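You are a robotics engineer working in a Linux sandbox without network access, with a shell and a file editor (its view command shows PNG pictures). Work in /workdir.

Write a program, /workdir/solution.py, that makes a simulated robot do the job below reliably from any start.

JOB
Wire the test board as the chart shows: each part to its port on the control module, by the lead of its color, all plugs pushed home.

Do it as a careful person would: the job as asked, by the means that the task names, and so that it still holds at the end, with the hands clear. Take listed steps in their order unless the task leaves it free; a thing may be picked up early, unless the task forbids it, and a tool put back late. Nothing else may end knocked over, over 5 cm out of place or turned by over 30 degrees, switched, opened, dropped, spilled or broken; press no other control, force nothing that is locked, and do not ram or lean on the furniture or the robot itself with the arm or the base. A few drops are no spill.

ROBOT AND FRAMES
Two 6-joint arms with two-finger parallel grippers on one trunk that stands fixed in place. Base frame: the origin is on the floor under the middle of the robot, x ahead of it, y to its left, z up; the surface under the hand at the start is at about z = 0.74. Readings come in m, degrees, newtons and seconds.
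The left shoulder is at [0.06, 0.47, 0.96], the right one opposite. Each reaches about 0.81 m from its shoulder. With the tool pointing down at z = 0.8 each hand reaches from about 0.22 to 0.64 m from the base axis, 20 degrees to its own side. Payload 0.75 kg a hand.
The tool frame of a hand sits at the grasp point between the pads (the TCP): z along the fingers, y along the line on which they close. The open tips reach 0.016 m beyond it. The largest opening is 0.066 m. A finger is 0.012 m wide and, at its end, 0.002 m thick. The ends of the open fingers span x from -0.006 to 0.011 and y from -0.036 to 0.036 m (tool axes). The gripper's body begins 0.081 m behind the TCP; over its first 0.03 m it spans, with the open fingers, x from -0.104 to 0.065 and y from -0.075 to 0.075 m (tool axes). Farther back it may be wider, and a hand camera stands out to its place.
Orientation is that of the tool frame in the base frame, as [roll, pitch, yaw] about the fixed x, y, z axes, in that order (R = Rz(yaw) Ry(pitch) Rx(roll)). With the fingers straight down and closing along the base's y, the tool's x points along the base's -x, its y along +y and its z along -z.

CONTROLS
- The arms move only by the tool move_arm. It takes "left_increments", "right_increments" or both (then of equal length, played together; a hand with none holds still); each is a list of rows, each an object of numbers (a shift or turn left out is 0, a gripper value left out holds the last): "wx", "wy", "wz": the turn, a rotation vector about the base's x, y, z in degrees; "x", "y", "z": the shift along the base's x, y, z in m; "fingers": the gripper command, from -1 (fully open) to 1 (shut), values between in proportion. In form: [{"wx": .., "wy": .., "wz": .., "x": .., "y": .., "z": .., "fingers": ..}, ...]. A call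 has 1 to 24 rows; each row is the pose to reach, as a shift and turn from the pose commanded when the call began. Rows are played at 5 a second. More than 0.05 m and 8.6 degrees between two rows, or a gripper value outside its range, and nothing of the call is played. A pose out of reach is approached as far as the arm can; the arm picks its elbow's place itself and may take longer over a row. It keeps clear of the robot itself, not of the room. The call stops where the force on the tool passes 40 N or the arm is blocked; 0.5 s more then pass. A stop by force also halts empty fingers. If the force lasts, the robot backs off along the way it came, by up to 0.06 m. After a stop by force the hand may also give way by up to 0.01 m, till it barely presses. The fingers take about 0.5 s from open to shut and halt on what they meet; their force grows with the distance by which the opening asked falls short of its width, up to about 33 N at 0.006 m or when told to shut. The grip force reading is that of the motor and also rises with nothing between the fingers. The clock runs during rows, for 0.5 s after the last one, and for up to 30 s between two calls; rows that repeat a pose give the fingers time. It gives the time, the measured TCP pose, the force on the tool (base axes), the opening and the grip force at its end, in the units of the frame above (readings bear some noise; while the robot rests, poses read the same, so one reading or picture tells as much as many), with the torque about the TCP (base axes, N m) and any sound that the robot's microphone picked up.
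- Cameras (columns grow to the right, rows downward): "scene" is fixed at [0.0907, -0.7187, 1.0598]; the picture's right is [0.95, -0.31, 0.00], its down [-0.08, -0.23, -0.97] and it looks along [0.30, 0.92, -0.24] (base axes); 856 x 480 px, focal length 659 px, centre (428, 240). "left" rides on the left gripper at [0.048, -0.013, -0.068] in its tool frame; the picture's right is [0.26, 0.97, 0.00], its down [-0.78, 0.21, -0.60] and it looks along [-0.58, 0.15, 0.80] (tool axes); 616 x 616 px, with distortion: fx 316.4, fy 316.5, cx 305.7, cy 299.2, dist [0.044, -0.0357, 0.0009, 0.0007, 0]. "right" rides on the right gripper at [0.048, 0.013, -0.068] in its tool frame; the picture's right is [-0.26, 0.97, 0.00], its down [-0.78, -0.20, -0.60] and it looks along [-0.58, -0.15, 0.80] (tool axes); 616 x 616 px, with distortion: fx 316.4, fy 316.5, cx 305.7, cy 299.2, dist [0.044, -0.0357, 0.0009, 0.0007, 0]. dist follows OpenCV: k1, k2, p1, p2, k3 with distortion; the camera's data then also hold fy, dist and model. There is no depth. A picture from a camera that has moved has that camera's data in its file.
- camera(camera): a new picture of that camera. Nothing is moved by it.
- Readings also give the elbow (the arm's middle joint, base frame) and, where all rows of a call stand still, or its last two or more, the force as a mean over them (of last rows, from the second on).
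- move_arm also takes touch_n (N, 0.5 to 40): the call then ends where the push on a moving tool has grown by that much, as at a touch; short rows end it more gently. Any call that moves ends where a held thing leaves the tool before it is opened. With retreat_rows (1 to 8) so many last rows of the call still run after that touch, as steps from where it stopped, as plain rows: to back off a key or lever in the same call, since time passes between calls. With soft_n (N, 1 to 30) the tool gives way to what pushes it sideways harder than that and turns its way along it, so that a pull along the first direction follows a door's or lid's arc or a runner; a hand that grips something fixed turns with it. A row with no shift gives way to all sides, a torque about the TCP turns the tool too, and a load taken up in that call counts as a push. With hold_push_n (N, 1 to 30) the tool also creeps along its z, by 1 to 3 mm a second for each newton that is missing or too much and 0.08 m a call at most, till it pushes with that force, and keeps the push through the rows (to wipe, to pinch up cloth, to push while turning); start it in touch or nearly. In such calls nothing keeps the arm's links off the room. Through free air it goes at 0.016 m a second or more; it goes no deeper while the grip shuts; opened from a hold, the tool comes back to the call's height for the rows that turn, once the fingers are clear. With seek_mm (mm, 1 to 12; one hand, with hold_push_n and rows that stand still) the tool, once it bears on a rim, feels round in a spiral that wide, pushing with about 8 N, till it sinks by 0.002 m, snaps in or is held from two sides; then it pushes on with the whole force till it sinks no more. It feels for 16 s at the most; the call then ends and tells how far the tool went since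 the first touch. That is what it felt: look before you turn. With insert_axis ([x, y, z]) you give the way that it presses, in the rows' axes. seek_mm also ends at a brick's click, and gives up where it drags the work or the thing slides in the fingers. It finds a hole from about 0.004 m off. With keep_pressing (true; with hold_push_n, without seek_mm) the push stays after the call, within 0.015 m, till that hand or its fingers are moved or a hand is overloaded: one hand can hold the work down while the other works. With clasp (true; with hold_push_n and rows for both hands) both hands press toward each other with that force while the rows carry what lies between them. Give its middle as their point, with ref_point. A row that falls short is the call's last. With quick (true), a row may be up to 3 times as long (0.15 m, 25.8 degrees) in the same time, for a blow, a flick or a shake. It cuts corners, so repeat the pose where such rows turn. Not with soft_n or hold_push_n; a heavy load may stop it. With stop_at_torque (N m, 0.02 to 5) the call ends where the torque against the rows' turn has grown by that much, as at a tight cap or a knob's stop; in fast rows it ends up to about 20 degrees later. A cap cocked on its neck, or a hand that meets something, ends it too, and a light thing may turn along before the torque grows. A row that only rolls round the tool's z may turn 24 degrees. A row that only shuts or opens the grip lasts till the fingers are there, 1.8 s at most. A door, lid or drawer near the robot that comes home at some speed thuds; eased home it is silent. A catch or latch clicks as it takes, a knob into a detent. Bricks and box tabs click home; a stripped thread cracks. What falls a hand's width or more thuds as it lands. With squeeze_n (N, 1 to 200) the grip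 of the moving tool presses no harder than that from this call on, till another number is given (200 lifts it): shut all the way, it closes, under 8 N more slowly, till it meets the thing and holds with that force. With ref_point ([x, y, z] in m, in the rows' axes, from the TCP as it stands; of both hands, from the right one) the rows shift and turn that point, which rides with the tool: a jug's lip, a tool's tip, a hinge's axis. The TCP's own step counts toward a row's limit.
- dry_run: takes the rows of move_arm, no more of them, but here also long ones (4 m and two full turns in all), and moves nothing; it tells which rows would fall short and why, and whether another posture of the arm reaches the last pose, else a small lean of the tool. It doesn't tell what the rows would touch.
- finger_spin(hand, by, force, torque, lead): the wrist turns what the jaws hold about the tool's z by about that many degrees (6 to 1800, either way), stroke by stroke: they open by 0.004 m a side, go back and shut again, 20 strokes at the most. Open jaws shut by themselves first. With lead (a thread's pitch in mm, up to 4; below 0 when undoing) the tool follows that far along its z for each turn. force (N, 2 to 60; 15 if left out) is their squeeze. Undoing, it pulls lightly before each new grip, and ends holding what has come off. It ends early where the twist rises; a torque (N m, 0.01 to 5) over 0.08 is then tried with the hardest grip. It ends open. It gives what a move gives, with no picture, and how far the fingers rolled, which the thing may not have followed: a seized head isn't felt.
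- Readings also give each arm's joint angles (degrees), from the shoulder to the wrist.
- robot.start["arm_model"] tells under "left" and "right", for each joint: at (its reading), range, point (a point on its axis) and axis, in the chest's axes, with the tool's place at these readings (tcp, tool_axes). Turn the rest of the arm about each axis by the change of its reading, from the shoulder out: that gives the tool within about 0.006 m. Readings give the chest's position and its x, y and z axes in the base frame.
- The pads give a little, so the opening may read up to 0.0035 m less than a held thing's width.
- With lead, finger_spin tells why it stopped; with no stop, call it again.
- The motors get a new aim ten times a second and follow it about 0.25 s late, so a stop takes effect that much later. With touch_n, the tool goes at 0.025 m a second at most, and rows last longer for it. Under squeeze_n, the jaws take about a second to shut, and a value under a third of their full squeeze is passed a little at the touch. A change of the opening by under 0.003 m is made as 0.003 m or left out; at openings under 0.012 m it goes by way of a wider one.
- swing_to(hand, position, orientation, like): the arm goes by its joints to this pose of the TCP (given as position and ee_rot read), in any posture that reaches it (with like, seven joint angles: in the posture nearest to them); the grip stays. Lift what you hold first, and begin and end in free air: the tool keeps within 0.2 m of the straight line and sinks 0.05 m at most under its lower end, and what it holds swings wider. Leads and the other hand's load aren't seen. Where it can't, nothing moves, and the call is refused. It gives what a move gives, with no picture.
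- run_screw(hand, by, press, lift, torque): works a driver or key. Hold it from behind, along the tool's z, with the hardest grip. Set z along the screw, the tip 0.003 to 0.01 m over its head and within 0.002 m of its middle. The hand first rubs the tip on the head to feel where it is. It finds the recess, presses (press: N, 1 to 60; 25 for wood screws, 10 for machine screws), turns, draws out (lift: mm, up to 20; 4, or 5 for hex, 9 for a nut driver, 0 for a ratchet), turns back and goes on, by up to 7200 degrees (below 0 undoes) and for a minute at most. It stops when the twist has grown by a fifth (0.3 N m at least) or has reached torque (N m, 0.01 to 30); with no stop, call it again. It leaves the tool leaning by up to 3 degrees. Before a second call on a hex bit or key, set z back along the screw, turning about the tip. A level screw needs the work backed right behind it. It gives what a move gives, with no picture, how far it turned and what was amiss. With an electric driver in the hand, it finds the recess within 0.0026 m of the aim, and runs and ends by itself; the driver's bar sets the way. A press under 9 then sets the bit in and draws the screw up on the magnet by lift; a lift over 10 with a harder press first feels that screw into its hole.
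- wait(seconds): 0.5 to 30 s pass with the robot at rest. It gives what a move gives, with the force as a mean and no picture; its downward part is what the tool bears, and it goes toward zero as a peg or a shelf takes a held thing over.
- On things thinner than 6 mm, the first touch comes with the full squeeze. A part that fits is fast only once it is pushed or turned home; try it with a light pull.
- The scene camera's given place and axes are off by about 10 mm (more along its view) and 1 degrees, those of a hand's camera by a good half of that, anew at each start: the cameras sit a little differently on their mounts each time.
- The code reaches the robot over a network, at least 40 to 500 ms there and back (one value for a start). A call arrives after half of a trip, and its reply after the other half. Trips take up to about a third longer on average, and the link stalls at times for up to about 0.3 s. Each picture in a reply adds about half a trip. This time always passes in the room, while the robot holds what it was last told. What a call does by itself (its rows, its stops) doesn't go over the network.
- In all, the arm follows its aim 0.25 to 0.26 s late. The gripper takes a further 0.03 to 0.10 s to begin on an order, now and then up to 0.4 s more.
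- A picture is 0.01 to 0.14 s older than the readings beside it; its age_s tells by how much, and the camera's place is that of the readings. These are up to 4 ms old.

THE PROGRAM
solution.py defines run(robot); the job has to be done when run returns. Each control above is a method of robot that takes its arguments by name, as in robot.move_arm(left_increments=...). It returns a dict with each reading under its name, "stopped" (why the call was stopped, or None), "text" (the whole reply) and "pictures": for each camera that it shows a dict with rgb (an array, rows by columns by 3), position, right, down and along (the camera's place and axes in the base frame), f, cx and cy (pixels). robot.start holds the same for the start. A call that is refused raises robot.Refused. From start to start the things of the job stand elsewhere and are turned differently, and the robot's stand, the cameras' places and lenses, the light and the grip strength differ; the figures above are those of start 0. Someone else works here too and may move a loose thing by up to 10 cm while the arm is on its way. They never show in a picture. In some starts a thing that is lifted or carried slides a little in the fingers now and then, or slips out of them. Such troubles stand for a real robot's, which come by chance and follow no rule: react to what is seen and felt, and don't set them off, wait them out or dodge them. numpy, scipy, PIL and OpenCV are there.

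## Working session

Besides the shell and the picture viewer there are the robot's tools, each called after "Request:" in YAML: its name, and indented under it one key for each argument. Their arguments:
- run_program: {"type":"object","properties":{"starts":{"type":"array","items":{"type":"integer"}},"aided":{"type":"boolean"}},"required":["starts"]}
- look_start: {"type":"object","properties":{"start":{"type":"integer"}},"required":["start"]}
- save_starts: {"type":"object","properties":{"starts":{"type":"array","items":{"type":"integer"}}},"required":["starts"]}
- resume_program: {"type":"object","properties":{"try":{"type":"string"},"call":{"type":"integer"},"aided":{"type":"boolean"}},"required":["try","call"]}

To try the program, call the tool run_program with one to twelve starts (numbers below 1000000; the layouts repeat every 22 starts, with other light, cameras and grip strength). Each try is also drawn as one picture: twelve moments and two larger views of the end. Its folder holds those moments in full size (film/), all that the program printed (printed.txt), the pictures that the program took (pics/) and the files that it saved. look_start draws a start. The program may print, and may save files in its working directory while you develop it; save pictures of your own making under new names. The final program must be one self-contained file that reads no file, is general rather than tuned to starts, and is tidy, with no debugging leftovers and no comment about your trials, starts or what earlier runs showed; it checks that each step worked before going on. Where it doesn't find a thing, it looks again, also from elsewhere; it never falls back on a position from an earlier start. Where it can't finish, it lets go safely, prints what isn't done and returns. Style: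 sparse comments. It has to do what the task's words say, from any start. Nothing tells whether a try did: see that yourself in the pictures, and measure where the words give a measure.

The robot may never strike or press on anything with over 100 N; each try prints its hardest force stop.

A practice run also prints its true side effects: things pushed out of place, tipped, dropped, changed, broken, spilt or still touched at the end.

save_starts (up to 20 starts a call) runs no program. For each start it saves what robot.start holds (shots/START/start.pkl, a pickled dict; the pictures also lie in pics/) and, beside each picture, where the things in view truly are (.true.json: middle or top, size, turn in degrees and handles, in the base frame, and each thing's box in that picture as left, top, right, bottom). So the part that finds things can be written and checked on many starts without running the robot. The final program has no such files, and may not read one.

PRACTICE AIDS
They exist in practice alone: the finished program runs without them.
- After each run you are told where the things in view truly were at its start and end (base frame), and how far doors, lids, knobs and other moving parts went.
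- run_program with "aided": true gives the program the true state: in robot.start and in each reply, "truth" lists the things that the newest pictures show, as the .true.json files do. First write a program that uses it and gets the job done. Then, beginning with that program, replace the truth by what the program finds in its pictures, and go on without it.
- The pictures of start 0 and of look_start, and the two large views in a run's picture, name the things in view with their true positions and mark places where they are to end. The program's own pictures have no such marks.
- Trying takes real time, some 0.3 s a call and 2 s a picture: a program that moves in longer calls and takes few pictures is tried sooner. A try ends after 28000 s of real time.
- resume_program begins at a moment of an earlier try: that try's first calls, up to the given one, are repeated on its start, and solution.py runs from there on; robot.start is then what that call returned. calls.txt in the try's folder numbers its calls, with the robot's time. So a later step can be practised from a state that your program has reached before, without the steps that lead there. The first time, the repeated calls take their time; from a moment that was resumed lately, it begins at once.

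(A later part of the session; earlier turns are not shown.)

```bash
cd /workdir; cat src/d_plugs.py src/f_room.py src/g_plan.py
```

```text
# ---------------------------------------------------------------- plugs
# A plug's frame: origin in the middle of its front face, x along its nose, z up. Sizes in mm.

BODY = np.array([[-28.0, -9, -8], [0, 9, 8]])
NOSE = np.array([[0.0, -6.3, -3.15], [10, 6.3, 3.15]])
BOOT_END, BOOT_RADII, ROUNDING = -36.0, (4.1, 3.0), 1.2
MIDDLE = np.array([-14, 0, 0]) * MM
COLOURED, DARK, WHITE = 0, 1, 2
CONTRASTS = {"red": (0.54, -1, 0.46), "green": (-0.65, 1, -0.3), "blue": (-0.5, 0, 0.8),
             "yellow": (0, 0.68, -0.8), "white": (-0.4, 0, 0.9)}


def outline(eye, box, rounding, layer):
    """The edges of a rounded box that are its outline from the eye."""
    box = box + [[rounding], [-rounding]]
    facing = np.array([eye < box[0], eye > box[1]])
    rows = []
    for axis, s, t in itertools.product(range(3), (0, 1), (0, 1)):
        j, k = (axis + 1) % 3, (axis + 2) % 3
        if facing[s, j] != facing[t, k]:
            ends = box.copy()
            ends[:, j], ends[:, k] = box[s, j], box[t, k]
            rows += edge(*ends, box.mean(0) - ends.mean(0), 0.8, 1.2, rounding, 1, layer, layer)
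    return rows


def plug_edges(T):
    eye = inv(T)[:3, 3] / MM
    rows = outline(eye, BODY, ROUNDING, COLOURED) + outline(eye, NOSE, 0.8, WHITE)
    toward = np.arctan2(eye[2], eye[1])
    spokes = [np.array([0, np.cos(toward + a), np.sin(toward + a)]) for a in np.arange(-90, 91, 22.5) * DEG]
    for s in (spokes[0], spokes[-1]):
        rows += edge([BODY[0, 0], 0, 0] + BOOT_RADII[0] * s, [BOOT_END, 0, 0] + BOOT_RADII[1] * s, -s,
                     0.8, 1.0, 0, 1, DARK, DARK)
    if eye[0] < BODY[0, 0]:
        rows += [np.r_[([BODY[0, 0], 0, 0] + BOOT_RADII[0] * s) * MM, np.cross(s, [1, 0, 0]), -s, 0, 1, DARK, DARK]
                 for s in spokes[1:-1]]
    E = np.array(rows)
    hidden = behind(eye * MM, E[:, :3], [BODY * MM]) & (E[:, 12] != COLOURED)
    tail = np.array([[BOOT_END - 12, -4.5, -4.5], [BODY[0, 0], 4.5, 4.5]])
    hidden |= behind(eye * MM, E[:, :3], [tail * MM, NOSE * MM]) & (E[:, 12] == COLOURED)
    return E[~hidden]


def colourfulness(rgb, colour):
    """About 1 on plastic of that colour; 0 or less on wood, black and the other colours."""
    r, g, b = np.moveaxis(np.log(np.maximum(rgb, 0) + 12), -1, 0)
    red, blue = r - g, b - g
    if colour == "red":
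        return (red + 0.7 * blue) / 0.9
    if colour == "green":
        return (-red - 0.35 * blue - 0.6 * np.maximum(blue, 0) - 0.5 * np.maximum(-blue - 0.7, 0)) / 0.7
    if colour == "blue":
        return (blue - 0.5 * red) / 0.75
    if colour == "yellow":
        return (-blue - 0.25 - 1.2 * np.maximum(np.abs(red - 0.18) - 0.1, 0)) / 0.9
    return 0.8 * (b - 4.8) + 2 * (0.3 - np.hypot(red, blue))


def plug_images(view, colour):
    return np.array([view.rgb @ np.float32(CONTRASTS[colour]), -0.5 * view.rgb.max(2), 0.5 * view.rgb.min(2)])


def corners(box):
    return np.array(list(itertools.product(*np.array(box).T)))


def plug_fit(view, images, prior, spread, radii, start=None):
    return Fit(view, images, plug_edges, prior, spread, radii, 1.2, start, MIDDLE)


def is_plug(fit):
    """Whether the body's outline was found, and a boot or a nose with it."""
    found, seen = np.array([fit.share_of(layer) for layer in (COLOURED, DARK, WHITE)]).T
    return bool(seen[0] > 45 and found[0] > 0.6 * seen[0] and found[1:].sum() > max(6, 0.45 * seen[1:].sum()))


def merit(fit):
    return fit.count * (fit.share - 0.3)


def lying(place, yaw, roll=0.0):
    return flat(*place, yaw) @ turn("x", roll) @ pose(p=-MIDDLE)


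def plug_at(view, images, slope, place, headings, radius, roll=0.0, give=1.0):
    """Fit of a plug that lies with its middle near a place, with one of these headings."""
    best, to_camera = [], inv(view.T)
    scale = view.focal[0] / apply(to_camera, place)[2]
    steps = np.linspace(-radius, radius, 2 * min(10, int(radius * scale / 1.5) + 1) + 1) * scale
    shifts = np.array(list(itertools.product(steps, steps)))
    middle = view.pixels(apply(to_camera, place))
    for yaw in headings:
        T = to_camera @ lying(place, yaw, roll)
        edges = plug_edges(T)
        u, n, _ = project_edges(view, edges, T)
        score = edge_score(slope, edges, u + shifts[:, None], n, 4)
        best.append((score.max(), yaw, shifts[score.argmax()]))
    _, yaw, offset = max(best, key=lambda b: b[0])
    prior = to_camera @ lying(view.on_level([middle + offset], place[2])[0], yaw, roll)
    reach = float(np.clip(2 * MM * scale, 2.5, 8))
    spread = np.array([2 * give * DEG, 2 * give * DEG, 10 * DEG, 5 * MM, 5 * MM, min(5, 2.5 * give) * MM])
    spread = spread[[0, 2, 1, 3, 5, 4]] if abs(roll) > 45 * DEG else spread
    return plug_fit(view, images, prior, spread, (reach, 0.7 * reach, max(2, 0.5 * reach), 2))


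def plug_near(view, images, slope, place, table, headings, radius):
    """The best fit near a place: flat on the table, on its side, or propped up on something."""
    pixel = view.pixels(apply(inv(view.T), place))
    fits = []
    for height, roll, give in ((8, 0, 1), (9, 90, 1), (14, 0, 4), (14, 90, 4), (22, 0, 5), (14, 40, 6), (14, -40, 6)):
        fits.append(plug_at(view, images, slope, view.on_level([pixel], table + height * MM)[0],
                            headings, radius, roll * DEG, give))
        if fits[-1].share > 0.82 and is_plug(fits[-1]):
            break
    return max(fits, key=lambda fit: merit(fit) * (1 + 0.15 * (fit in fits[:2])))


def held_plug(view, colour, prior, pad):
    """Fit of the plug between the fingers, where it can slide and pitch about the pads; None if it isn't seen."""
    view = copy.copy(view)
    view.blocked = np.zeros_like(view.blocked)
    images = plug_images(view, colour)
    slope, fits = slopes(view, images, 2), []
    for pitches, reach in (((-12, -6, 0, 6, 12), 8), ((-48, -36, -24, -16, 16, 24, 36, 48), 16)):
        steps = np.linspace(-reach, reach, 17) * MM
        slips = np.array([[x, 0, z] for x in steps for z in steps])
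        best = []
        for pitch in pitches:
            T = prior @ about(pad, turn("y", pitch * DEG))
            edges = plug_edges(T)
            u = view.pixels(apply(T, edges[:, :3] + slips[:, None]))
            score = edge_score(slope, edges, u, project_edges(view, edges, T)[1], 4)
            score *= 1 - np.linalg.norm(slips, axis=1) / 0.06 - abs(pitch) / 200
            best.append((score.max(), T @ pose(p=slips[score.argmax()])))
        fits.append(Fit(view, images, plug_edges, max(best, key=lambda b: b[0])[1],
                        [0.5 * DEG, 5 * DEG, 0.5 * DEG, 2 * MM, 0.3 * MM, 1.5 * MM], (5, 4, 3, 2, 2), 1.2, None, pad))
        if fits[-1].share > 0.6:
            break
    fit = max(fits, key=merit)
    return fit if fit.share > 0.45 and fit.count > 40 else None


def seated_plug(view, colour, socket):
    """Fit of a plug that sticks in a socket (camera frame); None if there is none."""
    def model(T):
        edges = plug_edges(T)
        return edges[edges[:, 12] != WHITE]

    images = plug_images(view, colour)
    fits = [Fit(view, images, model, socket @ shift(-out * MM),
                [1 * DEG, 2 * DEG, 1.5 * DEG, 3 * MM, 0.5 * MM, 0.5 * MM], (4, 3, 2, 2), 1.2)
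            for out in (0, 3, 6)]
    fit = max(fits, key=merit)
    return fit if fit.share > 0.5 and fit.count > 30 else None


class Map:
    """The bench from above, a pixel to the millimetre."""

    LOW, SIZE = np.array([0.10, -0.45]), (560, 1120)

    @classmethod
    def of(cls, view, image, z):
        X = np.dstack([*(np.indices(cls.SIZE) * MM + cls.LOW[:, None, None]), np.full(cls.SIZE, z)])
        X = apply(inv(view.T), X[::4, ::4])
        u = np.where(X[..., 2:] > 0.02, view.pixels(X), -999).astype(np.float32)
        u = cv2.warpAffine(u, np.float32([[4, 0, 0], [0, 4, 0]]), cls.SIZE[::-1], borderMode=cv2.BORDER_REPLICATE)
        return cv2.remap(image, u, None, cv2.INTER_LINEAR)

    @classmethod
    def place(cls, cell):
        return cls.LOW + np.asarray(cell) * MM

    @classmethod
    def cell(cls, place):
        return np.clip(np.round((np.asarray(place)[..., :2] - cls.LOW) / MM).astype(int), 0, np.array(cls.SIZE) - 1)


def coloured(view, colour):
    return (cv2.GaussianBlur(colourfulness(view.rgb, colour), (0, 0), 0.8) > 0.42) & (view.blocked == 0)


def find_plugs(view, colour, table, mask):
    """Fits of the plugs that lie on the table, given the pixels of their colour."""
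    plan = Map.of(view, mask.astype(np.uint8) * 255, table + 0.011) > 127
    cores = cv2.erode(plan.astype(np.uint8), disc(5))
    count, _, stats, centres = cv2.connectedComponentsWithStats(cores)
    blobs = [i for i in range(1, count) if 12 < stats[i, cv2.CC_STAT_AREA] < 1500]
    if not blobs:
        return []
    images = plug_images(view, colour)
    slope = slopes(view, images)
    fits = [plug_near(view, images, slope, np.r_[Map.place(centres[i][::-1]), table + 0.011], table,
                      np.arange(0, 360, 12) * DEG, 0.009) for i in blobs[:8]]
    return [fit for fit in fits if is_plug(fit)]

# ---------------------------------------------------------------- where the board and the arms truly are

class Survey:
    """Kalman filter over the joint offsets of both arms and the board's place and heading."""

    def __init__(self, arms):
        self.arms = arms
        self.state = np.r_[np.zeros(12), 0.5, 0.1, TABLE + SOCKET_HEIGHT, 0]
        joints = np.array([0.8, 1, 1.2, 3.5, 2.5, 3.5]) * DEG
        self.cov = np.diag(np.r_[joints, joints, 0.3, 0.3, 0.005, 10 * DEG] ** 2)

    @property
    def board(self):
        return flat(*self.state[12:])

    @property
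    def table(self):
        return self.state[14] - SOCKET_HEIGHT

    def socket(self, name):
        return self.board @ shift(y=SOCKETS[name] * MM)

    def add(self, arm, view, fit):
        """Learn from a fit of the board, unless it contradicts what is known."""
        mine = np.arange(6) + 6 * self.arms.index(arm)
        cov = self.cov.copy()
        cov[mine, mine] += (0.08 * DEG) ** 2
        noise = (np.linalg.inv(fit.info + np.diag([10.0] * 3 + [100.0] * 3))
                 + np.diag([0.35 * DEG] * 3 + [1.2 * MM] * 3) ** 2)

        def miss(x):
            seen = arm.mount @ inv(forward(arm.side, arm.read + x[mine])) @ flat(*x[12:])
            return untwist(inv(fit.T @ fit.to_pivot) @ seen @ fit.to_pivot)

        x = self.state
        for _ in range(3):
            e = miss(x)
            H = np.array([miss(x + 1e-6 * d) - e for d in np.eye(len(x))]).T / 1e-6
            surprise = e + H @ (self.state - x)
            S = H @ cov @ H.T + noise
            gain = cov @ H.T @ np.linalg.inv(S)
            x = self.state - gain @ surprise
        if surprise @ np.linalg.solve(S, surprise) > 60:
            return False
        self.state, self.cov = x, cov - gain @ H @ cov
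        for i, each in enumerate(self.arms):
            each.offsets = x[6 * i:6 * i + 6]
        view.T = arm.tool @ inv(arm.mount)
        return True

    def fit_board(self, arm, view, taken=(), radius=12):
        """The board's fit near where it is expected; None if too little of it is seen."""
        prior, image, model = inv(view.T) @ self.board, board_image(view), board_model(taken)
        start = slide_edges(view, slopes(view, image), model(prior), prior, radius, 3)
        loose = radius / 12
        fit = Fit(view, image, model, prior, loose * np.array([0.8 * DEG] * 3 + [3 * MM] * 3), (6, 4, 3, 2), 1.0,
                  start, apply(inv(prior), arm.mount[:3, 3]))
        return fit if fit.share > 0.55 and fit.count > 50 else None


def white_gains(view, fit):
    """Colour gains that make the board's labels a neutral 200."""
    X = np.array([[x, y + s, PLATE_TOP] for y in SOCKETS.values() if abs(y) > MODULE
                  for x in range(-24, -5, 2) for s in range(-25, 26, 2)]) * MM
    u = view.pixels(apply(fit.T, X))
    colours = nearest(view.rgb, u[view.sees(u) & ~behind(inv(fit.T)[:3, 3], X, BOARD_BODIES)])
    if len(colours) < 60:
        return None
    grey = colours.mean(1)
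    return 200 / np.median(colours[grey >= np.percentile(grey, 55)], 0)

# ---------------------------------------------------------------- which hand can do what

PAD = np.array([3.7, 0, 11.5]) * MM
HAND_POINTS = np.array([[x, s * y, z] for s in (1, -1) for x, y, z in (
    (-8, 28, -8), (14, 28, -8), (-22, 45, -46), (22, 45, -46), (-28, 75, -81), (28, 75, -81),
    (-104, 30, -81), (66, 34, -57))]) * MM
WRIST_POINTS = np.array([[x, s * y, z] for s in (1, -1) for x, y, z in (
    (-20, 102, -175), (20, 102, -175), (84, 0, -100), (0, 52, 0))]) * MM
TRUNK_FRONT = 0.155
OBSTACLES = np.r_[BOARD_BODIES, np.array([[[27, PLATE_ENDS[0], -38], [120, PLATE_ENDS[1], 30]],
                                          [[125, -500, -38], [400, 500, 300]],
                                          [[-35, 430, -38], [120, 700, 95]]]) * MM]
SOCKET_TILTS = range(10, 41, 5)
TABLE_TILTS = range(-20, 41, 5)
ROLLS = (0, 14, -14, 21, -21, 30, -30)


def grasp(tilt, roll=0, back=None, lift=0):
    """The tool in a plug's frame. A strongly tilted hand is for far sockets and grips farther back."""
    back = np.interp(tilt, (25, 40), (15.5, 18.5)) if back is None else back
    height = 0.5 + lift + max(0, 15 * np.sin(abs(roll) * DEG) - 1.5)
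    return shift(-back * MM, 0, height * MM) @ turn("x", roll * DEG) @ tilted(tilt * DEG) @ pose(p=-PAD)


def finger_sweep(opening):
    """Points (tool frame) of the space that the finger ends need, open and closing on a plug."""
    return np.array([[x, s * y, 16 - up] for up in (0, 2, 4, 7, 10, 14) for s in (1, -1)
                     for x in np.linspace(-1.3 - 0.35 * up, 10.5 + 0.2 * up, 6)
                     for y in np.linspace(10.5, opening / MM / 2 + 3.3 + 0.41 * up, 8)]) * MM


class Planner:
    def __init__(self, survey):
        self.survey = survey

    def clearance(self, T):
        """Millimetres between the hand at this pose and what stands on the bench."""
        X = apply(inv(self.survey.board) @ T, HAND_POINTS)
        outside = np.maximum(OBSTACLES[:, :1] - X, X - OBSTACLES[:, 1:]).max(2)
        return float(min(outside.min(), X[:, 2].min() + SOCKET_HEIGHT) / MM)

    def ease(self, arm, T):
        """How comfortably the arm takes this pose; below 0 it doesn't."""
        q = inverse(arm.side, T)
        from_shoulder = norm((T[:3, 3] - SHOULDER[arm.side])[:2]) - 0.2
        from_trunk = apply(forward(arm.side, q - arm.offsets), WRIST_POINTS)[:, 0].min() - TRUNK_FRONT
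        return min(arm.margin(q), self.clearance(T), from_shoulder / MM, from_trunk / MM, 8.0)

    def ease_above(self, arm, T):
        return min(self.ease(arm, shift(z=z) @ T) for z in (0, 0.05))

    def ways_in(self, name):
        """The arms and tilts that serve a socket, with how well they do."""
        socket = self.survey.socket(name)
        ways = {(arm, tilt): min(self.ease(arm, socket @ shift(x, 0, z) @ grasp(tilt))
                                 for x, z in ((0, 0), (-0.035, 0.035)))
                for arm in self.survey.arms for tilt in SOCKET_TILTS}
        enough = min(4.0, max(ways.values()) - 0.8)
        return {way: ease - 0.05 * abs(way[1] - 22) for way, ease in ways.items() if ease >= enough}

    def skew(self, arm, socket, held):
        """The slight turn of the plug that keeps the shoulder short of its stop at a far socket."""
        for angle in np.arange(0, 3.6, 0.5) * DEG * (-1 if arm.side == "left" else 1):
            q = inverse(arm.side, socket @ shift(-3 * MM) @ turn("z", angle) @ inv(held))
            if q[1] - arm.offsets[1] < HIGHEST[1] - 1 * DEG:
                break
        return turn("z", angle)

    def grasps(self, plug, name):
        """The arms, tilts and rolls with which a plug can be taken up, and what each is worth."""
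        ways = self.ways_in(name)
        inserting = {arm for arm, _ in ways}
        options = {}
        for arm, tilt in itertools.product(self.survey.arms, TABLE_TILTS):
            for roll in ROLLS:
                ease = self.ease_above(arm, plug @ grasp(tilt, roll))
                if ease > 1:
                    worth = 30 + ways[arm, tilt] if (arm, tilt) in ways else 18 * (arm in inserting) - 0.1 * abs(tilt - 15)
                    options[arm, tilt, roll] = worth + min(ease, 5) - 2.5 * abs(roll)
                    break
        return options

    def spot(self, plug, anchor, room, turns, worth):
        """A free place on the table near a plug, within its lead's reach of the anchor, by `worth`."""
        middle, board = apply(plug, MIDDLE), self.survey.board
        farthest = 1.0 if anchor is None else max(0.3, norm((middle - anchor)[:2]) - 0.01)
        spots = []
        for x, y, change in itertools.product(np.arange(-0.26, -0.079, 0.015), np.arange(-0.29, 0.33, 0.015), turns):
            place = apply(board, [x, y, 0.008 - SOCKET_HEIGHT])
            way = norm((place - middle)[:2])
            if place[0] < 0.275 or way > 0.3 or (anchor is not None and norm((place - anchor)[:2]) > farthest):
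                continue
            spot = lying(place, heading(plug) + change * DEG)
            free = room[tuple(Map.cell(apply(spot, [[0.005, 0, 0], [-0.014, 0, 0], [-0.035, 0, 0]])).T)].min()
            spots.append((0.5 * min(free, 28) + min(free, 14) - 40 * way - 0.03 * abs(change), spot))
        best, best_worth = None, -np.inf
        for value, spot in sorted(spots, key=lambda s: -s[0]):
            if value < best_worth:
                break
            value += worth(spot)
            if value > best_worth:
                best, best_worth = spot, value
        return best
```

```bash
cd /workdir; cat src/h_bench.py src/j_job.py tmp/hooks.py tmp/build.sh tmp/mkstate.py tmp/tr.py
```

```text
# ---------------------------------------------------------------- looking over the bench

WIRING = {"red": ("heater", "port 3"), "blue": ("inlet valve", "port 1"), "yellow": ("door switch", "port 5"),
          "green": ("wash motor", "port 2"), "white": ("sensor", "port 4")}
PARKED = {"left": stance(0.33, 0.45, 1.0, 0, 0), "right": stance(0.33, -0.42, 1.0, 0, 0)}
BOARD_VIEWS = {"left": [(0.42, 0.14, 0.90, 0, 45), (0.40, 0.05, 0.87, 45, 10), (0.38, 0.28, 0.88, -40, 20),
                        (0.38, 0.22, 0.92, 0, 35), (0.44, 0.10, 0.93, 0, 30)],
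               "right": [(0.42, -0.02, 0.90, 0, 45), (0.38, -0.10, 0.87, -40, 15), (0.36, -0.05, 0.87, 60, 30),
                         (0.38, -0.10, 0.92, 0, 35), (0.44, -0.06, 0.93, 0, 30)]}
LOOKOUTS = [("left", 0.30, 0.30), ("left", 0.43, 0.30), ("left", 0.36, 0.12), ("right", 0.30, -0.10),
            ("right", 0.42, -0.14), ("right", 0.34, -0.02), ("right", 0.36, -0.27), ("right", 0.23, -0.15),
            ("left", 0.23, 0.15), ("left", 0.23, 0.35), ("left", 0.36, 0.44), ("left", 0.47, 0.20)]
HIGH = 0.87


class Failed(Exception):
    """A step did not work."""


class Bench:
    def __init__(self, robot):
        self.arms = {side: Arm(robot, side) for side in ("left", "right")}
        self.survey = Survey(list(self.arms.values()))
        self.planner = Planner(self.survey)
        self.start_views = {side: View(robot.start["pictures"][side]) for side in self.arms}
        self.parked, self.seated = set(), {}
        self.last_seen = {colour: [] for colour in WIRING}
        self.clutter = {colour: np.zeros(Map.SIZE, bool) for colour in WIRING}

    def park(self, arm):
        for _ in range(3):
            if arm.side not in self.parked and not arm.travel(PARKED[arm.side], HIGH, FULL_OPENING):
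                self.parked.add(arm.side)

    def use(self, arm):
        for other in self.arms.values():
            if other is not arm:
                self.park(other)
        self.parked.discard(arm.side)

    def calibrate(self):
        for side, arm in self.arms.items():
            view = self.start_views[side]
            for place in BOARD_VIEWS[side]:
                fit = find_mount(view, arm.nominal, arm.opening)
                note("mount", side, round(fit.share, 2), untwist(inv(arm.nominal) @ fit.T) * U)  #D
                if fit.share > 0.7:
                    arm.mount = fit.T
                    break
                self.use(arm)
                arm.travel(stance(*place), HIGH, FULL_OPENING)
                view = arm.look()
                view.blocked[:] = 0
            self.use(arm)
            good = 0
            for place in BOARD_VIEWS[side] * 2:
                arm.travel(stance(*place), HIGH, FULL_OPENING)
                view = arm.look()
                fit = self.survey.fit_board(arm, view, radius=24) if good else search_board(view, arm.mount[:3, 3])
                if fit and self.survey.add(arm, view, fit):
                    gains = None if good else white_gains(view, fit)
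                    arm.gains = arm.gains if gains is None else gains
                    good += 1
                if good == 3:
                    break
            if not good:
                raise Failed("the board was not found")
            arm.travel(stance(0.44, 0.15 if side == "left" else -0.15, 0.86, 0, 15), HIGH)
            arm.feel_dead_band()
        note("board", self.survey.state[12:] * [1e3, 1e3, 1e3, 57.3], self.survey.state[:12] / DEG)  #D

    def fit_board(self, arm, view):
        """The board's fit, with the leads in front of it left out."""
        view = copy.copy(view)
        leads = np.any([coloured(view, colour) for colour in ("red", "green", "blue")], 0)
        view.blocked = view.blocked | cv2.dilate(leads.astype(np.uint8), disc(3))
        return self.survey.fit_board(arm, view, self.seated)

    def see(self, arm):
        """A picture, and the board's pose in its camera's frame."""
        view = arm.look()
        fit = self.fit_board(arm, view)
        return view, fit.T if fit and self.survey.add(arm, view, fit) else inv(view.T) @ self.survey.board

    def leads_in(self, view, board):
        """Masks of the leads in a picture, by colour, without the board and the plugs that stick in it."""
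        fixed = [np.array([[-2, -450, -38], [450, 450, 40]]) * MM]
        fixed += [(BODY + [[-2, SOCKETS[s] - 2, -2], [2, SOCKETS[s] + 2, 2]]) * MM for s in self.seated]
        free = ~np.any([view.hull(apply(board, corners(box))) for box in fixed], 0)
        labels = view.hull(apply(board, corners([[PLATE_FRONT, PLATE_ENDS[0], -27], [0, PLATE_ENDS[1], -26]]) * MM), 2)
        return {colour: coloured(view, colour) & free & ~((labels > 0) & (colour == "white")) for colour in WIRING}

    def look_out(self, lookout, colours):
        """Loose plugs of these colours as seen from above, by colour."""
        side, x, y = lookout
        arm = self.arms[side]
        self.use(arm)
        arm.travel(stance(x + 0.035, y, 0.975, 0, -10), HIGH, FULL_OPENING)
        view, board = self.see(arm)
        table, found = self.survey.table, {}
        visible = Map.of(view, (view.blocked == 0).astype(np.uint8), table) > 0
        for colour, mask in self.leads_in(view, board).items():
            self.clutter[colour][visible] = Map.of(view, mask.astype(np.uint8), table + 0.005)[visible] > 0
            if colour in colours:
                plugs = [view.T @ fit.T for fit in find_plugs(view, colour, table, mask)]
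                found[colour] = [P for P in plugs if norm((P[:3, 3] - view.T[:3, 3])[:2]) < 0.3]
        note(" look", lookout, {c: [show(P) for P in p] for c, p in found.items() if p})  #D
        return found

    def scan(self, wanted, hint=None):
        """Look from one place after another until so many loose plugs of each colour are found."""
        def distance(lookout):
            return np.hypot(2 * (lookout[1] - 0.03 - hint[0]), lookout[2] - hint[1])

        found = {colour: [] for colour in wanted}
        for lookout in LOOKOUTS if hint is None else sorted(LOOKOUTS, key=distance):
            missing = [colour for colour in wanted if len(found[colour]) < wanted[colour]]
            if not missing:
                break
            for colour, plugs in self.look_out(lookout, missing).items():
                for P in plugs:
                    if all(norm(apply(P, MIDDLE) - apply(Q, MIDDLE)) > 0.025 for Q in found[colour]):
                        found[colour].append(P)
        return found

    def room(self, colour):
        """Distance to the nearest other lead, in mm, over the map."""
        others = np.any([mask for other, mask in self.clutter.items() if other != colour], 0)
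        return cv2.distanceTransform((~others).astype(np.uint8), cv2.DIST_L2, 3)

    def heights_near(self, view, plug, colour):
        """A function that tells how high other things stand at points (plug's frame) beside a lying plug."""
        T = inv(view.T) @ plug
        masks = self.leads_in(view, inv(view.T) @ self.survey.board)
        itself = view.hull(apply(T, np.r_[corners(BODY), corners(NOSE), corners([[-40, -5, -5], [-28, 5, 5]])] * MM), 4)
        beside = (np.any(list(masks.values()), 0) & (itself == 0)).astype(np.uint8)
        thick = cv2.morphologyEx(beside, cv2.MORPH_OPEN, disc(int(4.5 * MM * view.focal[0] / T[2, 3])))
        others = np.any([mask for other, mask in masks.items() if other not in (colour, "white")], 0)
        to_board = inv(self.survey.board) @ plug

        def at(image, X, z):
            return nearest(image, view.pixels(apply(T, X * [1, 1, 0] + [0, 0, z * MM]))) > 0

        def heights(X):
            x, y, _ = apply(to_board, X).T / MM
            on_plate = (x > PLATE_FRONT) & (PLATE_ENDS[0] < y) & (y < PLATE_ENDS[1])
            across = at(others, X * [1, 0, 0], 10) & (X[:, 0] > BODY[0, 0] * MM)
            return np.max([6.5 * at(beside, X, -5), 12 * on_plate, 17 * at(thick, X, 6), 20 * across], 0) * MM
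        return heights

    def stands_out(self, view, board, name):
        """How far the plug stands out of this socket, in mm; None if it isn't seen there."""
        socket = board @ shift(y=SOCKETS[name] * MM)
        plug = seated_plug(view, self.seated[name], socket)
        note("  check", name, plug and (round(plug.share, 2), plug.count, untwist(inv(socket) @ plug.T) * U))  #D
        return -(inv(socket) @ plug.T)[0, 3] / MM if plug else None

# ---------------------------------------------------------------- the job

def find_end(bench, colour, name, hint):
    """The loose plug of a lead for this socket: of two, the one on the socket's side."""
    plugs = bench.scan({colour: 1}, hint)[colour]
    if any(end in bench.seated for end in WIRING[colour]) or not plugs:
        return plugs[0] if plugs else None
    side = np.sign(SOCKETS[name] - SOCKETS[WIRING[colour][1]])
    if len(plugs) == 1 and side * np.sin(heading(plugs[0])) < 0:
        plugs = bench.scan({colour: 2}, hint)[colour] or plugs
    return max(plugs, key=lambda P: side * P[1, 3])


def wire(bench, colour):
    """Plug in a lead, at its part first, so that it is pulled and not pushed over the table."""
    for name in WIRING[colour]:
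        errand = Errand(bench, colour, name)
        side = np.sign(2 * SOCKETS[name] - sum(map(SOCKETS.get, WIRING[colour])))
        hint = max((P[:2, 3] for P in bench.last_seen[colour]), key=lambda place: side * place[1], default=None)
        for _ in range(9):
            if name in bench.seated:
                break
            checkpoint(bench)  #D
            plug = find_end(bench, colour, name, hint)
            if plug is None:
                return
            try:
                if errand.step(plug):
                    bench.seated[name] = colour
                    note("SEATED", colour, name, round(errand.arm.reply["t"]))  #D
                    bench.stands_out(*bench.see(errand.arm), name)  #D
            except Failed as why:
                note("FAILED", colour, name, why)  #D
            hint = plug[:2, 3] if errand.arm is None else errand.arm.tool[:2, 3]


def work(bench):
    order = sorted(WIRING, key=lambda colour: -np.mean([P[0, 3] for P in bench.last_seen[colour]] or [0]))
    for colour in order * 2:
        wire(bench, colour)


def run(robot):
    bench = Bench(robot)
    try:
        bench.calibrate()
        bench.last_seen = bench.scan({colour: 2 for colour in WIRING})
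        work(bench)
    except (Failed, robot.Refused) as why:
        print("Stopped:", why)
    for arm in bench.arms.values():
        bench.park(arm)
    missing = [f"{colour} to {name}" for colour, names in WIRING.items() for name in names if name not in bench.seated]
    print("Not done: " + ", ".join(missing) if missing else "All ten plugs are home.")

# ---- development hooks
import pickle as _pk, traceback as _tb
np.set_printoptions(suppress=True,precision=1,linewidth=200,floatmode='maxprec')
LOG=[]; U=np.array([57.3,57.3,57.3,1e3,1e3,1e3]); _JOB=[]; _OUT=[]
def note(*a): _OUT.append(' '.join(map(str,a)))
def show(P):
    m=apply(P,MIDDLE)*1e3; e=Rotation.from_matrix(P[:3,:3]).as_euler('xyz',degrees=True)
    return '(%.0f %.0f %.0f | r%.0f p%.0f h%.0f)'%(*m,*e)
class Spy:
    def __init__(s,robot): s.r=robot; s.start=robot.start; s.Refused=robot.Refused; s.n=0; s.np=0
    def __getattr__(s,name):
        def call(**kw):
            r=getattr(s.r,name)(**kw); s.n+=1
            e={k:v for k,v in r.items() if k!='pictures'}
            if name=='camera':
                p=dict(r['pictures'][kw['camera']]); p['png']=cv2.imencode('.jpg',p.pop('rgb'),[1,97,cv2.IMWRITE_JPEG_SAMPLING_FACTOR,cv2.IMWRITE_JPEG_SAMPLING_FACTOR_444])[1]; e['pic']=p
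                if _JOB and kw['camera']!='scene':
                    j=_JOB[0]; a=j.arms[kw['camera']]
                    e['ctx']=dict(state=j.survey.state.copy(),mount=a.mount,gains=a.gains,opening=a.opening,seated=dict(j.seated),nominal=a.nominal,side=a.side,caller=[f.name for f in _tb.extract_stack()[-6:-1]])
                note(f'      [call {s.n} pic {s.np} {kw["camera"]}]'); s.np+=1
            else:
                extra=[l for l in r['text'].split('\n') if l.startswith(('heard','stopped')) or 'reach' in l or 'since' in l or 'left the' in l]
                if extra: note(f'      [call {s.n}]',' | '.join(x[:150] for x in extra))
            LOG.append((name,kw,e)); return r
        return call
_init=Bench.__init__
def _new(s,robot): _init(s,robot); _JOB[:]=[s]
Bench.__init__=_new
STATES={}
def checkpoint(b):
    import zlib
    STATES[len(LOG)]=zlib.compress(_pk.dumps(dict(state=b.survey.state.tolist(),cov=b.survey.cov.tolist(),seated=dict(b.seated),parked=set(b.parked),last_seen={c:[P.tolist() for P in v] for c,v in b.last_seen.items()},clutter={c:np.packbits(m).tobytes() for c,m in b.clutter.items()},arms={s:{k:np.array(getattr(a,k)).tolist() for k in ('mount','gains','nominal','slack','dead_band')} for s,a in b.arms.items()})))
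    note('  checkpoint',len(LOG))
_run=run
def run(robot):
    spy=Spy(robot)
    try: _run(spy)
    except Exception: note(_tb.format_exc()); print(_tb.format_exc())
    finally:
        _pk.dump(LOG,open('log.pkl','wb')); _pk.dump(STATES,open('states.pkl','wb')); open('trace.txt','w').write('\n'.join(_OUT)+'\n')
        print(' ; '.join(l for l in _OUT if l.startswith('FAILED'))[:600])
#!/bin/bash
# usage: build.sh [extra.py]  (dev build)   |   build.sh final
cd /workdir
if [ "$1" = final ]; then cat src/[a-y]_*.py | grep -v '#D$' > solution.py; else cat src/[a-y]_*.py "$@" tmp/hooks.py > solution.py; fi
python3 -m py_compile solution.py
# mkstate.py RUN CALL -> tmp/state.py with restore(robot) from the last checkpoint up to that call
import sys,pickle,base64
S=pickle.load(open(f'/workdir/runs/{sys.argv[1]}/states.pkl','rb')); k=max(c for c in S if c<=int(sys.argv[2])); print('checkpoint',k)
open('/workdir/tmp/state.py','w').write('_S=%r\n'%base64.b64encode(S[k])+'''
def restore(robot):
    import zlib,base64
    S=_pk.loads(zlib.decompress(base64.b64decode(_S)))
    robot.start=dict(robot.start,pictures={s:dict(rgb=np.zeros((4,4,3)),f=1,cx=0,cy=0,right=[1,0,0],down=[0,1,0],along=[0,0,1],position=[0,0,0]) for s in ('left','right')})
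    b=Bench(robot); b.survey.state=np.array(S['state']); b.survey.cov=np.array(S['cov']); b.seated=S['seated']; b.parked=S['parked']
    b.last_seen={c:[np.array(P) for P in v] for c,v in S['last_seen'].items()}
    b.clutter={c:np.unpackbits(np.frombuffer(m,np.uint8)).reshape(Map.SIZE)>0 for c,m in S['clutter'].items()}
    for i,(s,a) in enumerate(b.arms.items()):
        for k,v in S['arms'][s].items(): setattr(a,k,np.array(v))
        a.offsets=b.survey.state[6*i:6*i+6]
    return b
def run(robot):
    bench=restore(robot); work(bench)
    for arm in bench.arms.values(): bench.park(arm)
    print(bench.seated)
''')
import sys,re,glob
# usage: tr.py run from_call to_call
f=glob.glob(f'/workdir/runs/{sys.argv[1]}/trace.txt')[0]; a,b=int(sys.argv[2]),int(sys.argv[3]); n=0; pic=''
for l in open(f):
    l=l.rstrip(); m=re.match(r'\s+\[call (\d+)( pic (\d+) (\w))?',l)
    if m: n=int(m[1])
    if m and m[2]: pic=f'{n}/p{m[3]}{m[4]}'; continue
    if a<=n<=b:
        l=re.sub(r'array\(|\)\)$|\s+(?=[,\]])','',l); l=re.sub(r'\s+',' ',l); l=l.replace('the force on the tool passed its limit','LIMIT').replace(' tool went since the first touch',' went').replace('; the commanded pose','|')
        l=re.sub(r'\(the readings.*','',l); l=re.sub(r'\|[^|]*(measured|lies|is now).*','',l) if 'call' in l else l
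        if l.endswith('[]'): continue
        print(pic,l[:170]); pic=''
```

```bash
cd /workdir; cat src/i_errand.py; cat tmp/logv.py tmp/crop.py tmp/core.py
```

```text
# ---------------------------------------------------------------- one plug on its way to its socket

PLUG_WIDTHS, SIDE_WIDTHS = (0.0158, 0.0185), (0.0135, 0.0158)
AROUND_PLUG, CLOSE_AROUND = 0.030, 0.0245
FINGER_PLACES = {(back, opening, lift): 0.6 * (back is not None) + 0.7 * (opening < AROUND_PLUG) + lift ** 2 / 20
                 for back in (None, 10.5, 21.5) for opening in (AROUND_PLUG, CLOSE_AROUND) for lift in (0, 4.5, 9)}
NOSE_TIP = np.array([NOSE[1, 0] * MM, 0, 0])
DOWN = np.array([0, 0, -1.0])


class Errand:
    """`held` is the plug's pose in the tool's frame, while it is in the fingers."""

    def __init__(self, bench, colour, name):
        self.bench, self.survey, self.planner = bench, bench.survey, bench.planner
        self.colour, self.name = colour, name
        self.arm = self.held = None
        self.failed_grasps, self.failed_places, self.rolls = [], [], 0

    @property
    def plug(self):
        return self.arm.tool @ self.held

    @property
    def pad(self):
        return apply(inv(self.held), PAD)

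    # ------------------------------------------------------------ taking up

    def level(self, plug):
        """A lying plug's pose without its roll."""
        middle = apply(plug, MIDDLE)
        middle[2] = max(middle[2], self.survey.table + 0.004)
        pitch = np.clip(-np.arcsin(plug[2, 0]), -15 * DEG, 15 * DEG)
        return flat(*middle, heading(plug)) @ turn("y", pitch * (abs(pitch) > 5 * DEG)) @ pose(p=-MIDDLE)

    def refit(self, view, plug, radius):
        images = plug_images(view, self.colour)
        fit = plug_near(view, images, slopes(view, images), apply(plug, MIDDLE), self.survey.table,
                        heading(plug) + np.arange(-18, 19, 6) * DEG, radius)
        note("  refit", round(fit.share, 2), is_plug(fit), show(view.T @ fit.T), gap(view.T @ fit.T, plug)[3:] / MM)  #D
        return view.T @ fit.T if is_plug(fit) else None

    def finger_place(self, view, plug, tilt, roll):
        """Where along the plug, how wide open and how high the fingers meet nothing else."""
        heights = self.bench.heights_near(view, plug, self.colour)

        def cost(place):
            back, opening, lift = place
            X = apply(grasp(tilt, roll, back, lift), finger_sweep(opening))
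            crowded = 0.12 * np.sum(heights(X) > X[:, 2] + 0.008)
            return (FINGER_PLACES[place] + crowded + 2.5 * self.failed_places.count(place)
                    + 99 * (roll != 0 and opening < AROUND_PLUG))
        note("  place", [(p, round(cost(p), 1)) for p in [(None, AROUND_PLUG, 0), min(FINGER_PLACES, key=cost)]])  #D
        return min(FINGER_PLACES, key=cost)

    def take_up(self, plug, tilt, roll):
        arm = self.arm
        self.bench.use(arm)
        arm.travel(shift(z=0.045) @ self.level(plug) @ grasp(tilt, roll), 0.85, AROUND_PLUG + 0.0002 * abs(roll))
        view = arm.look()
        plug = self.refit(view, plug, 0.012)
        if plug is None:
            raise Failed("the plug was not where it had been seen")
        back, opening, lift = place = self.finger_place(view, self.level(plug), tilt, roll)
        grip = grasp(tilt, roll, back, lift)
        arm.slide(shift(z=0.018) @ self.level(plug) @ grip, 0.012, opening=opening if opening < AROUND_PLUG else None)
        closer = self.refit(arm.look(), plug, 0.005)
        self.failed_places.append(place)
        self.shut_at(self.level(plug if closer is None else closer) @ grip)
        self.failed_places.pop()
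        self.held = inv(grasp(tilt, 0, back, lift))

    def shut_at(self, target):
        for _ in range(2):
            self.arm.slide(target, 0.008)
            miss = gap(self.arm.tool, target)[3:]
            note("   miss", miss / MM, self.arm.reply[self.arm.side + "_ft_force"])  #D
            if miss[2] > 0.007:
                raise Failed("the fingers did not get down to the plug")
            if norm(miss) < 0.003:
                break
        self.arm.grip(0)
        note("  grip", self.arm.opening)  #D
        if not SIDE_WIDTHS[0] < self.arm.opening < PLUG_WIDTHS[1]:
            raise Failed("the fingers did not close on the plug alone")

    def check_grip(self):
        if self.arm.opening < SIDE_WIDTHS[0]:
            self.held = None
            raise Failed("the plug slipped out")

    def look_at_held(self):
        view = self.arm.look()
        fit = held_plug(view, self.colour, self.arm.mount @ self.held, self.pad)
        note("  in hand", fit and (round(fit.share, 2), [fit.share_of(k) for k in range(3)], untwist(inv(self.held) @ inv(self.arm.mount) @ fit.T) * U))  #D
        if fit is None:
            raise Failed("the plug was not made out in the fingers")
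        self.held = inv(self.arm.mount) @ fit.T
        return view

    def lift(self):
        self.arm.slide(shift(z=0.04) @ self.arm.tool, 0.015)
        self.check_grip()
        self.look_at_held()

    # ------------------------------------------------------------ laying down

    def carry(self, plug):
        self.arm.travel(plug @ inv(self.held), self.survey.table + 0.085, step=0.022)
        self.check_grip()

    def spot(self, turns, worth=lambda spot: 0):
        def total(spot):
            return 3 * min(self.planner.ease_above(self.arm, spot @ inv(self.held)) - 3, 0) + worth(spot)

        anchors = [apply(self.survey.socket(s), [BOOT_END * MM, 0, 0]) for s in WIRING[self.colour] if s in self.bench.seated]
        spot = self.planner.spot(self.plug, anchors[0] if anchors else None, self.bench.room(self.colour), turns, total)
        if spot is None:
            raise Failed("there was no place to lay the plug down")
        note("  spot", show(spot), round(total(spot), 1))  #D
        return spot

    def let_go(self, opening=0.027):
        self.arm.relax()
        self.arm.grip(max(opening, self.arm.opening))
        self.arm.slide(shift(z=0.05) @ self.arm.tool, 0.02)
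        self.held = None

    def lay_down(self, spot):
        self.carry(shift(z=0.012) @ spot)
        self.arm.slide(spot @ inv(self.held), 0.008)
        self.let_go()

    def roll_over(self):
        """Tip a plug that lies on its side past its edge and let it down."""
        way = (-1) ** self.rolls * (1 if np.sin(heading(self.plug)) < 0 else -1)
        self.rolls += 1

        def tipped(spot, angle):
            return shift(z=0.002 + 0.016 * angle / 60) @ spot @ about(MIDDLE, turn("x", way * angle * DEG))

        spot = self.spot((-20, 0, 20), lambda spot: 2 * min(
            min(self.planner.ease(self.arm, tipped(spot, angle) @ inv(self.held)) for angle in (30, 60)) - 3, 0))
        self.carry(shift(z=0.02) @ tipped(spot, 0))
        self.arm.slide(tipped(spot, 60) @ inv(self.held), 0.01)
        self.let_go(0.04)

    def hand_over(self):
        """Lay the plug where the hand that serves its socket gets at it."""
        ways = self.planner.ways_in(self.name)
        taker = max(ways, key=ways.get)[0]
        tilts = sorted(tilt for each, tilt in ways if each is taker)

        def ease(spot, tilt):
            return min(0, min(self.planner.ease_above(taker, spot @ about(MIDDLE, turn("z", a * DEG)) @ grasp(tilt))
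                              for a in (-25, 25)) - 6)

        def worth(spot):
            return 2 * max(ease(spot, 0), ease(spot, 20)) + max(-5, ease(spot, tilts[0]))

        self.lay_down(self.spot((-20, 0, 20), worth))

    def retilt(self):
        """Press the plug on the table and swing the hand about its pads to the tilt that the socket needs."""
        ways = self.planner.ways_in(self.name)
        wanted = max((way for way in ways if way[0] is self.arm), key=ways.get)[1]
        now = np.arctan2(self.held[2, 0], self.held[2, 2] * -1) / DEG
        change = wanted - now + 3 * np.sign(wanted - now)
        grips = [about(self.pad, turn("y", -a * DEG)) @ inv(self.held)
                 for a in np.linspace(0, change, int(abs(change) / 3) + 2)]
        spot = self.spot(-heading(self.plug) / DEG * np.array([0, 0.25, 0.5, 0.75, 1]),
                         lambda spot: 3 * min(self.planner.ease_above(self.arm, spot @ grips[-1]) - 3, 0))
        note("  retilt", round(now), wanted)  #D
        self.carry(shift(z=0.012) @ spot)
        poses = [shift(z=z * MM) @ spot @ grips[0] for z in (6, 1, -1)] + [shift(z=-MM) @ spot @ grip for grip in grips]
        self.arm.press(poses, np.outer([0, 0, 4] + [9] * len(grips), DOWN))
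        note("   pressed", gap(self.arm.tool, poses[-1]) * U, self.arm.reply[self.arm.side + "_ft_force"])  #D
        self.arm.relax()
        self.held = inv(grips[-1])
        self.lift()

    # ------------------------------------------------------------ plugging in

    def well_held(self):
        x, _, z = self.pad / MM
        note("  pad", self.pad / MM)  #D
        return -24.5 < x < -8.5 and -5 < z < 6

    def well_tilted(self):
        ease = self.planner.ease(self.arm, self.survey.socket(self.name) @ inv(self.held))
        note("  ease", round(ease, 1))  #D
        return ease > min(1.0, max(self.planner.ways_in(self.name).values()) - 1)

    def at_socket(self, socket, depth, y=0.0, z=0.0):
        """The plug with its nose so many millimetres into the socket and off its middle."""
        skew = self.planner.skew(self.arm, socket, self.held)
        return socket @ shift(depth * MM, y * MM, z * MM) @ skew @ pose(p=-NOSE_TIP)

    def locate(self, socket):
        """The plug in the fingers and its socket, both from one picture."""
        view = self.look_at_held()
        outline = np.r_[corners(BODY), corners(NOSE), corners([[-50, -4, -4], [-28, 4, 4]])] * MM
        view.blocked |= view.hull(apply(self.arm.mount @ self.held, outline), 3)
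        fit = self.bench.fit_board(self.arm, view)
        if fit and socket is None:
            self.survey.add(self.arm, view, fit)
        if fit and (socket is None or fit.count > 100 or fit.share_of(list(SOCKETS).index(self.name))[0] >= 10):
            socket = view.T @ fit.T @ shift(y=SOCKETS[self.name] * MM)
        elif socket is None:
            socket = self.survey.socket(self.name)
        note("  board", fit and (fit.count, round(fit.share, 2), fit.share_of(list(SOCKETS).index(self.name))), "plug", untwist(inv(socket) @ self.plug) * U)  #D
        return socket

    def depth(self, socket):
        return apply(inv(socket) @ self.plug, NOSE_TIP)[0] / MM

    def press(self, socket, places, forces):
        stopped = self.arm.press([self.at_socket(socket, *place) @ inv(self.held) for place in places],
                                 np.outer(np.broadcast_to(forces, len(places)), socket[:3, 0]))
        note("   press", np.max(forces), apply(inv(socket) @ self.plug, NOSE_TIP) / MM, untwist(inv(socket) @ self.plug)[:3] / DEG, self.arm.reply[self.arm.side + "_ft_force"], round(self.arm.read[1] / DEG, 1))  #D
        return stopped

    def stir(self, socket, depth, radius, force, steps=12):
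        """Push along the socket while the nose goes round a small circle."""
        angles = np.linspace(0, 2 * np.pi, steps + 1)
        places = [(depth, radius * np.cos(a), radius * np.sin(a)) for a in angles] + [(depth,)]
        return self.press(socket, places, np.minimum(force, 6 + 4 * np.arange(len(places))))

    def enter(self, socket):
        """Feel the nose into the slot."""
        self.press(socket, [(-2,), (-1,), (0,), (1,), (2,), (2,), (2,)], [0, 0, 0, 0, 1, 3, 5])
        for radius in (1.3, 2.4, 3.4):
            if self.depth(socket) < 4:
                self.stir(socket, 2.5, radius, 6)
            if self.depth(socket) > 1.8:
                self.stir(socket, self.depth(socket) + 2.5, 0.8, 11, 6)
            if self.arm.snapped or self.depth(socket) > 4.8:
                return True
        return False

    def push_home(self, socket):
        for force in (16, 22, 28, 28):
            if self.arm.snapped:
                break
            self.stir(socket, min(10.5, self.depth(socket) + 3), 0.6, force, 6)
        return self.arm.snapped

    def insert(self):
        """Tells whether the held plug snapped home."""
        self.carry(self.at_socket(self.survey.socket(self.name), -26))
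        socket = None
        for depth in (-17, -10, -4):
            socket = self.locate(socket)
            if depth == -17 and not (self.well_held() and self.well_tilted()):
                return False
            self.arm.slide(self.at_socket(socket, depth) @ inv(self.held), 0.004)
        self.arm.snapped = False
        if self.enter(socket) and self.push_home(socket):
            return True
        self.arm.relax()
        self.arm.slide(pose(p=-(self.depth(socket) + 18) * MM * socket[:3, 0]) @ self.arm.tool, 0.005)
        self.check_grip()
        self.look_at_held()
        return False

    # ------------------------------------------------------------ the steps in their order

    def choose(self, plug):
        """The best arm, tilt and roll for a plug, unlike those that have failed."""
        options = self.planner.grasps(self.level(plug), self.name)
        if not options:
            raise Failed("the plug lies out of reach")
        return max(options, key=lambda option: options[option] - sum(
            12 * np.exp(-abs(tilt - option[1]) / 15) for arm, tilt in self.failed_grasps if arm is option[0]))

    def bring(self):
        """Take the held plug into its socket, or to where it can be taken up better. Tells whether it is home."""
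        if self.arm.opening < PLUG_WIDTHS[0]:
            self.roll_over()
            return False
        self.lift()
        if any(arm is self.arm for arm, _ in self.planner.ways_in(self.name)):
            for _ in range(4):
                if self.well_held() and not self.well_tilted():
                    self.retilt()
                if not self.well_held():
                    break
                if self.well_tilted() and self.insert():
                    self.let_go()
                    return True
        self.hand_over()
        return False

    def step(self, plug):
        """One go at a loose plug. Tells whether it is home."""
        self.arm, tilt, roll = self.choose(plug)
        note(" take", self.colour, show(plug), self.arm.side, tilt, roll, "for", self.name)  #D
        try:
            self.take_up(plug, tilt, roll)
            return self.bring()
        except Failed:
            self.failed_grasps.append((self.arm, tilt))
            try:
                if self.held is not None:
                    self.lay_down(shift(z=0.006) @ self.spot((0,)))
                else:
                    self.let_go()
            except Failed:
                self.let_go()
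            raise
import sys,pickle,cv2,numpy as np
# usage: logv.py run n cols scale idx...
run=sys.argv[1]; cols=int(sys.argv[2]); sc=float(sys.argv[3]); idx=[int(a) for a in sys.argv[4:]]
import glob
L=pickle.load(open(glob.glob(f'/workdir/runs/{run}*/log.pkl')[0],'rb'))
P=[e['pic'] for n,k,e in L if n=='camera']
ims=[]
for i in idx:
    im=cv2.imdecode(P[i]['png'],1)[...,::-1].copy()
    if im.shape[:2]!=(616,616): im=cv2.resize(im,(616,345)); im=np.vstack([im,np.zeros((271,616,3),np.uint8)])
    im=cv2.resize(im,None,fx=sc,fy=sc,interpolation=cv2.INTER_AREA); cv2.putText(im,str(i),(5,20),0,.7,(0,0,255),2); ims.append(im)
ims+= [np.zeros_like(ims[0])]*(-len(ims)%cols)
cv2.imwrite('/workdir/tmp/v.png',np.vstack([np.hstack(ims[i:i+cols]) for i in range(0,len(ims),cols)]))
import sys,pickle,cv2,numpy as np,glob
# crop.py run cols x0 y0 size scale idx...
run=sys.argv[1]; cols,x0,y0,sz=map(int,sys.argv[2:6]); sc=float(sys.argv[6]); idx=[int(a) for a in sys.argv[7:]]
L=pickle.load(open(glob.glob(f'/workdir/runs/{run}*/log.pkl')[0],'rb'))
P=[e['pic'] for n,k,e in L if n=='camera']; ims=[]
for i in idx:
    im=cv2.imdecode(P[i]['png'],1)[y0:y0+sz,x0:x0+sz,::-1].copy()
    im=cv2.resize(np.clip(im*1.25,0,255).astype(np.uint8),None,fx=sc,fy=sc,interpolation=cv2.INTER_CUBIC); cv2.putText(im,str(i),(5,20),0,.7,(0,0,255),2); ims.append(im)
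ims+= [np.zeros_like(ims[0])]*(-len(ims)%cols)
cv2.imwrite('/workdir/tmp/v.png',np.vstack([np.hstack(ims[i:i+cols]) for i in range(0,len(ims),cols)]))
import glob as _g
for _f in sorted(_g.glob('/workdir/src/[a-y]_*.py')): exec(compile(open(_f).read(),_f,'exec'))
import pickle,json,time
np.set_printoptions(suppress=True,precision=2,linewidth=200)
def load(i): return pickle.load(open(f'/workdir/shots/{i}/start.pkl','rb'))
def save(n,im): cv2.imwrite(n,np.clip(im,0,255).astype(np.uint8)[...,::-1] if im.ndim==3 else im)
def rd(s,c): return pose(Rotation.from_euler('xyz',s[c+'_ee_rot'],degrees=True).as_matrix(),s[c+'_position'])
def draw(im,view,f):
    u=project_edges(view,f.edges,f.T)[0]
    for q,g in zip(u,f.good): cv2.circle(im,tuple(np.round(q).astype(int)),1,(0,255,0) if g else (255,0,255),-1)
def u8(view,k=1.3): return np.clip(view.rgb*k,0,255).astype(np.uint8)
def grid(ims,n):
    ims=list(ims)+[np.zeros_like(ims[0])]*(-len(ims)%n)
    return np.vstack([np.hstack(ims[i:i+n]) for i in range(0,len(ims),n)])
class Replay:
    def __init__(s,st): s.start=load(st); s.pic=None
    def camera(s,camera): return {'pictures':{camera:s.pic}}
def views008(st,idx=None):
    L=pickle.load(open(f'/workdir/runs/008_start{st}/log.pkl','rb')); R=Replay(st); x,M,G=pickle.load(open('/workdir/tmp/keep.pkl','rb'))[st]
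    arms=[Arm(R,'left'),Arm(R,'right')]; S=Survey(arms); S.state=x.copy(); S.cov*=.01; S.cov[12:,12:]*=1e-4
    for k,a in enumerate(arms): a.mount=M[k]; a.offsets=x[6*k:6*k+6]
    for i in (idx or range(25)):
        c,p,m,truth,slack=L[i]; a=arms[c=='right']; a.take(m); R.pic=p; a.gains=G[c]; v=a.look(); f=S.fit_board(a,v)
        if f: S.add(a,v,f)
        yield i,a,v,S,truth
```

```bash
cd /workdir; tmp/build.sh
```

```text
(no output)
```

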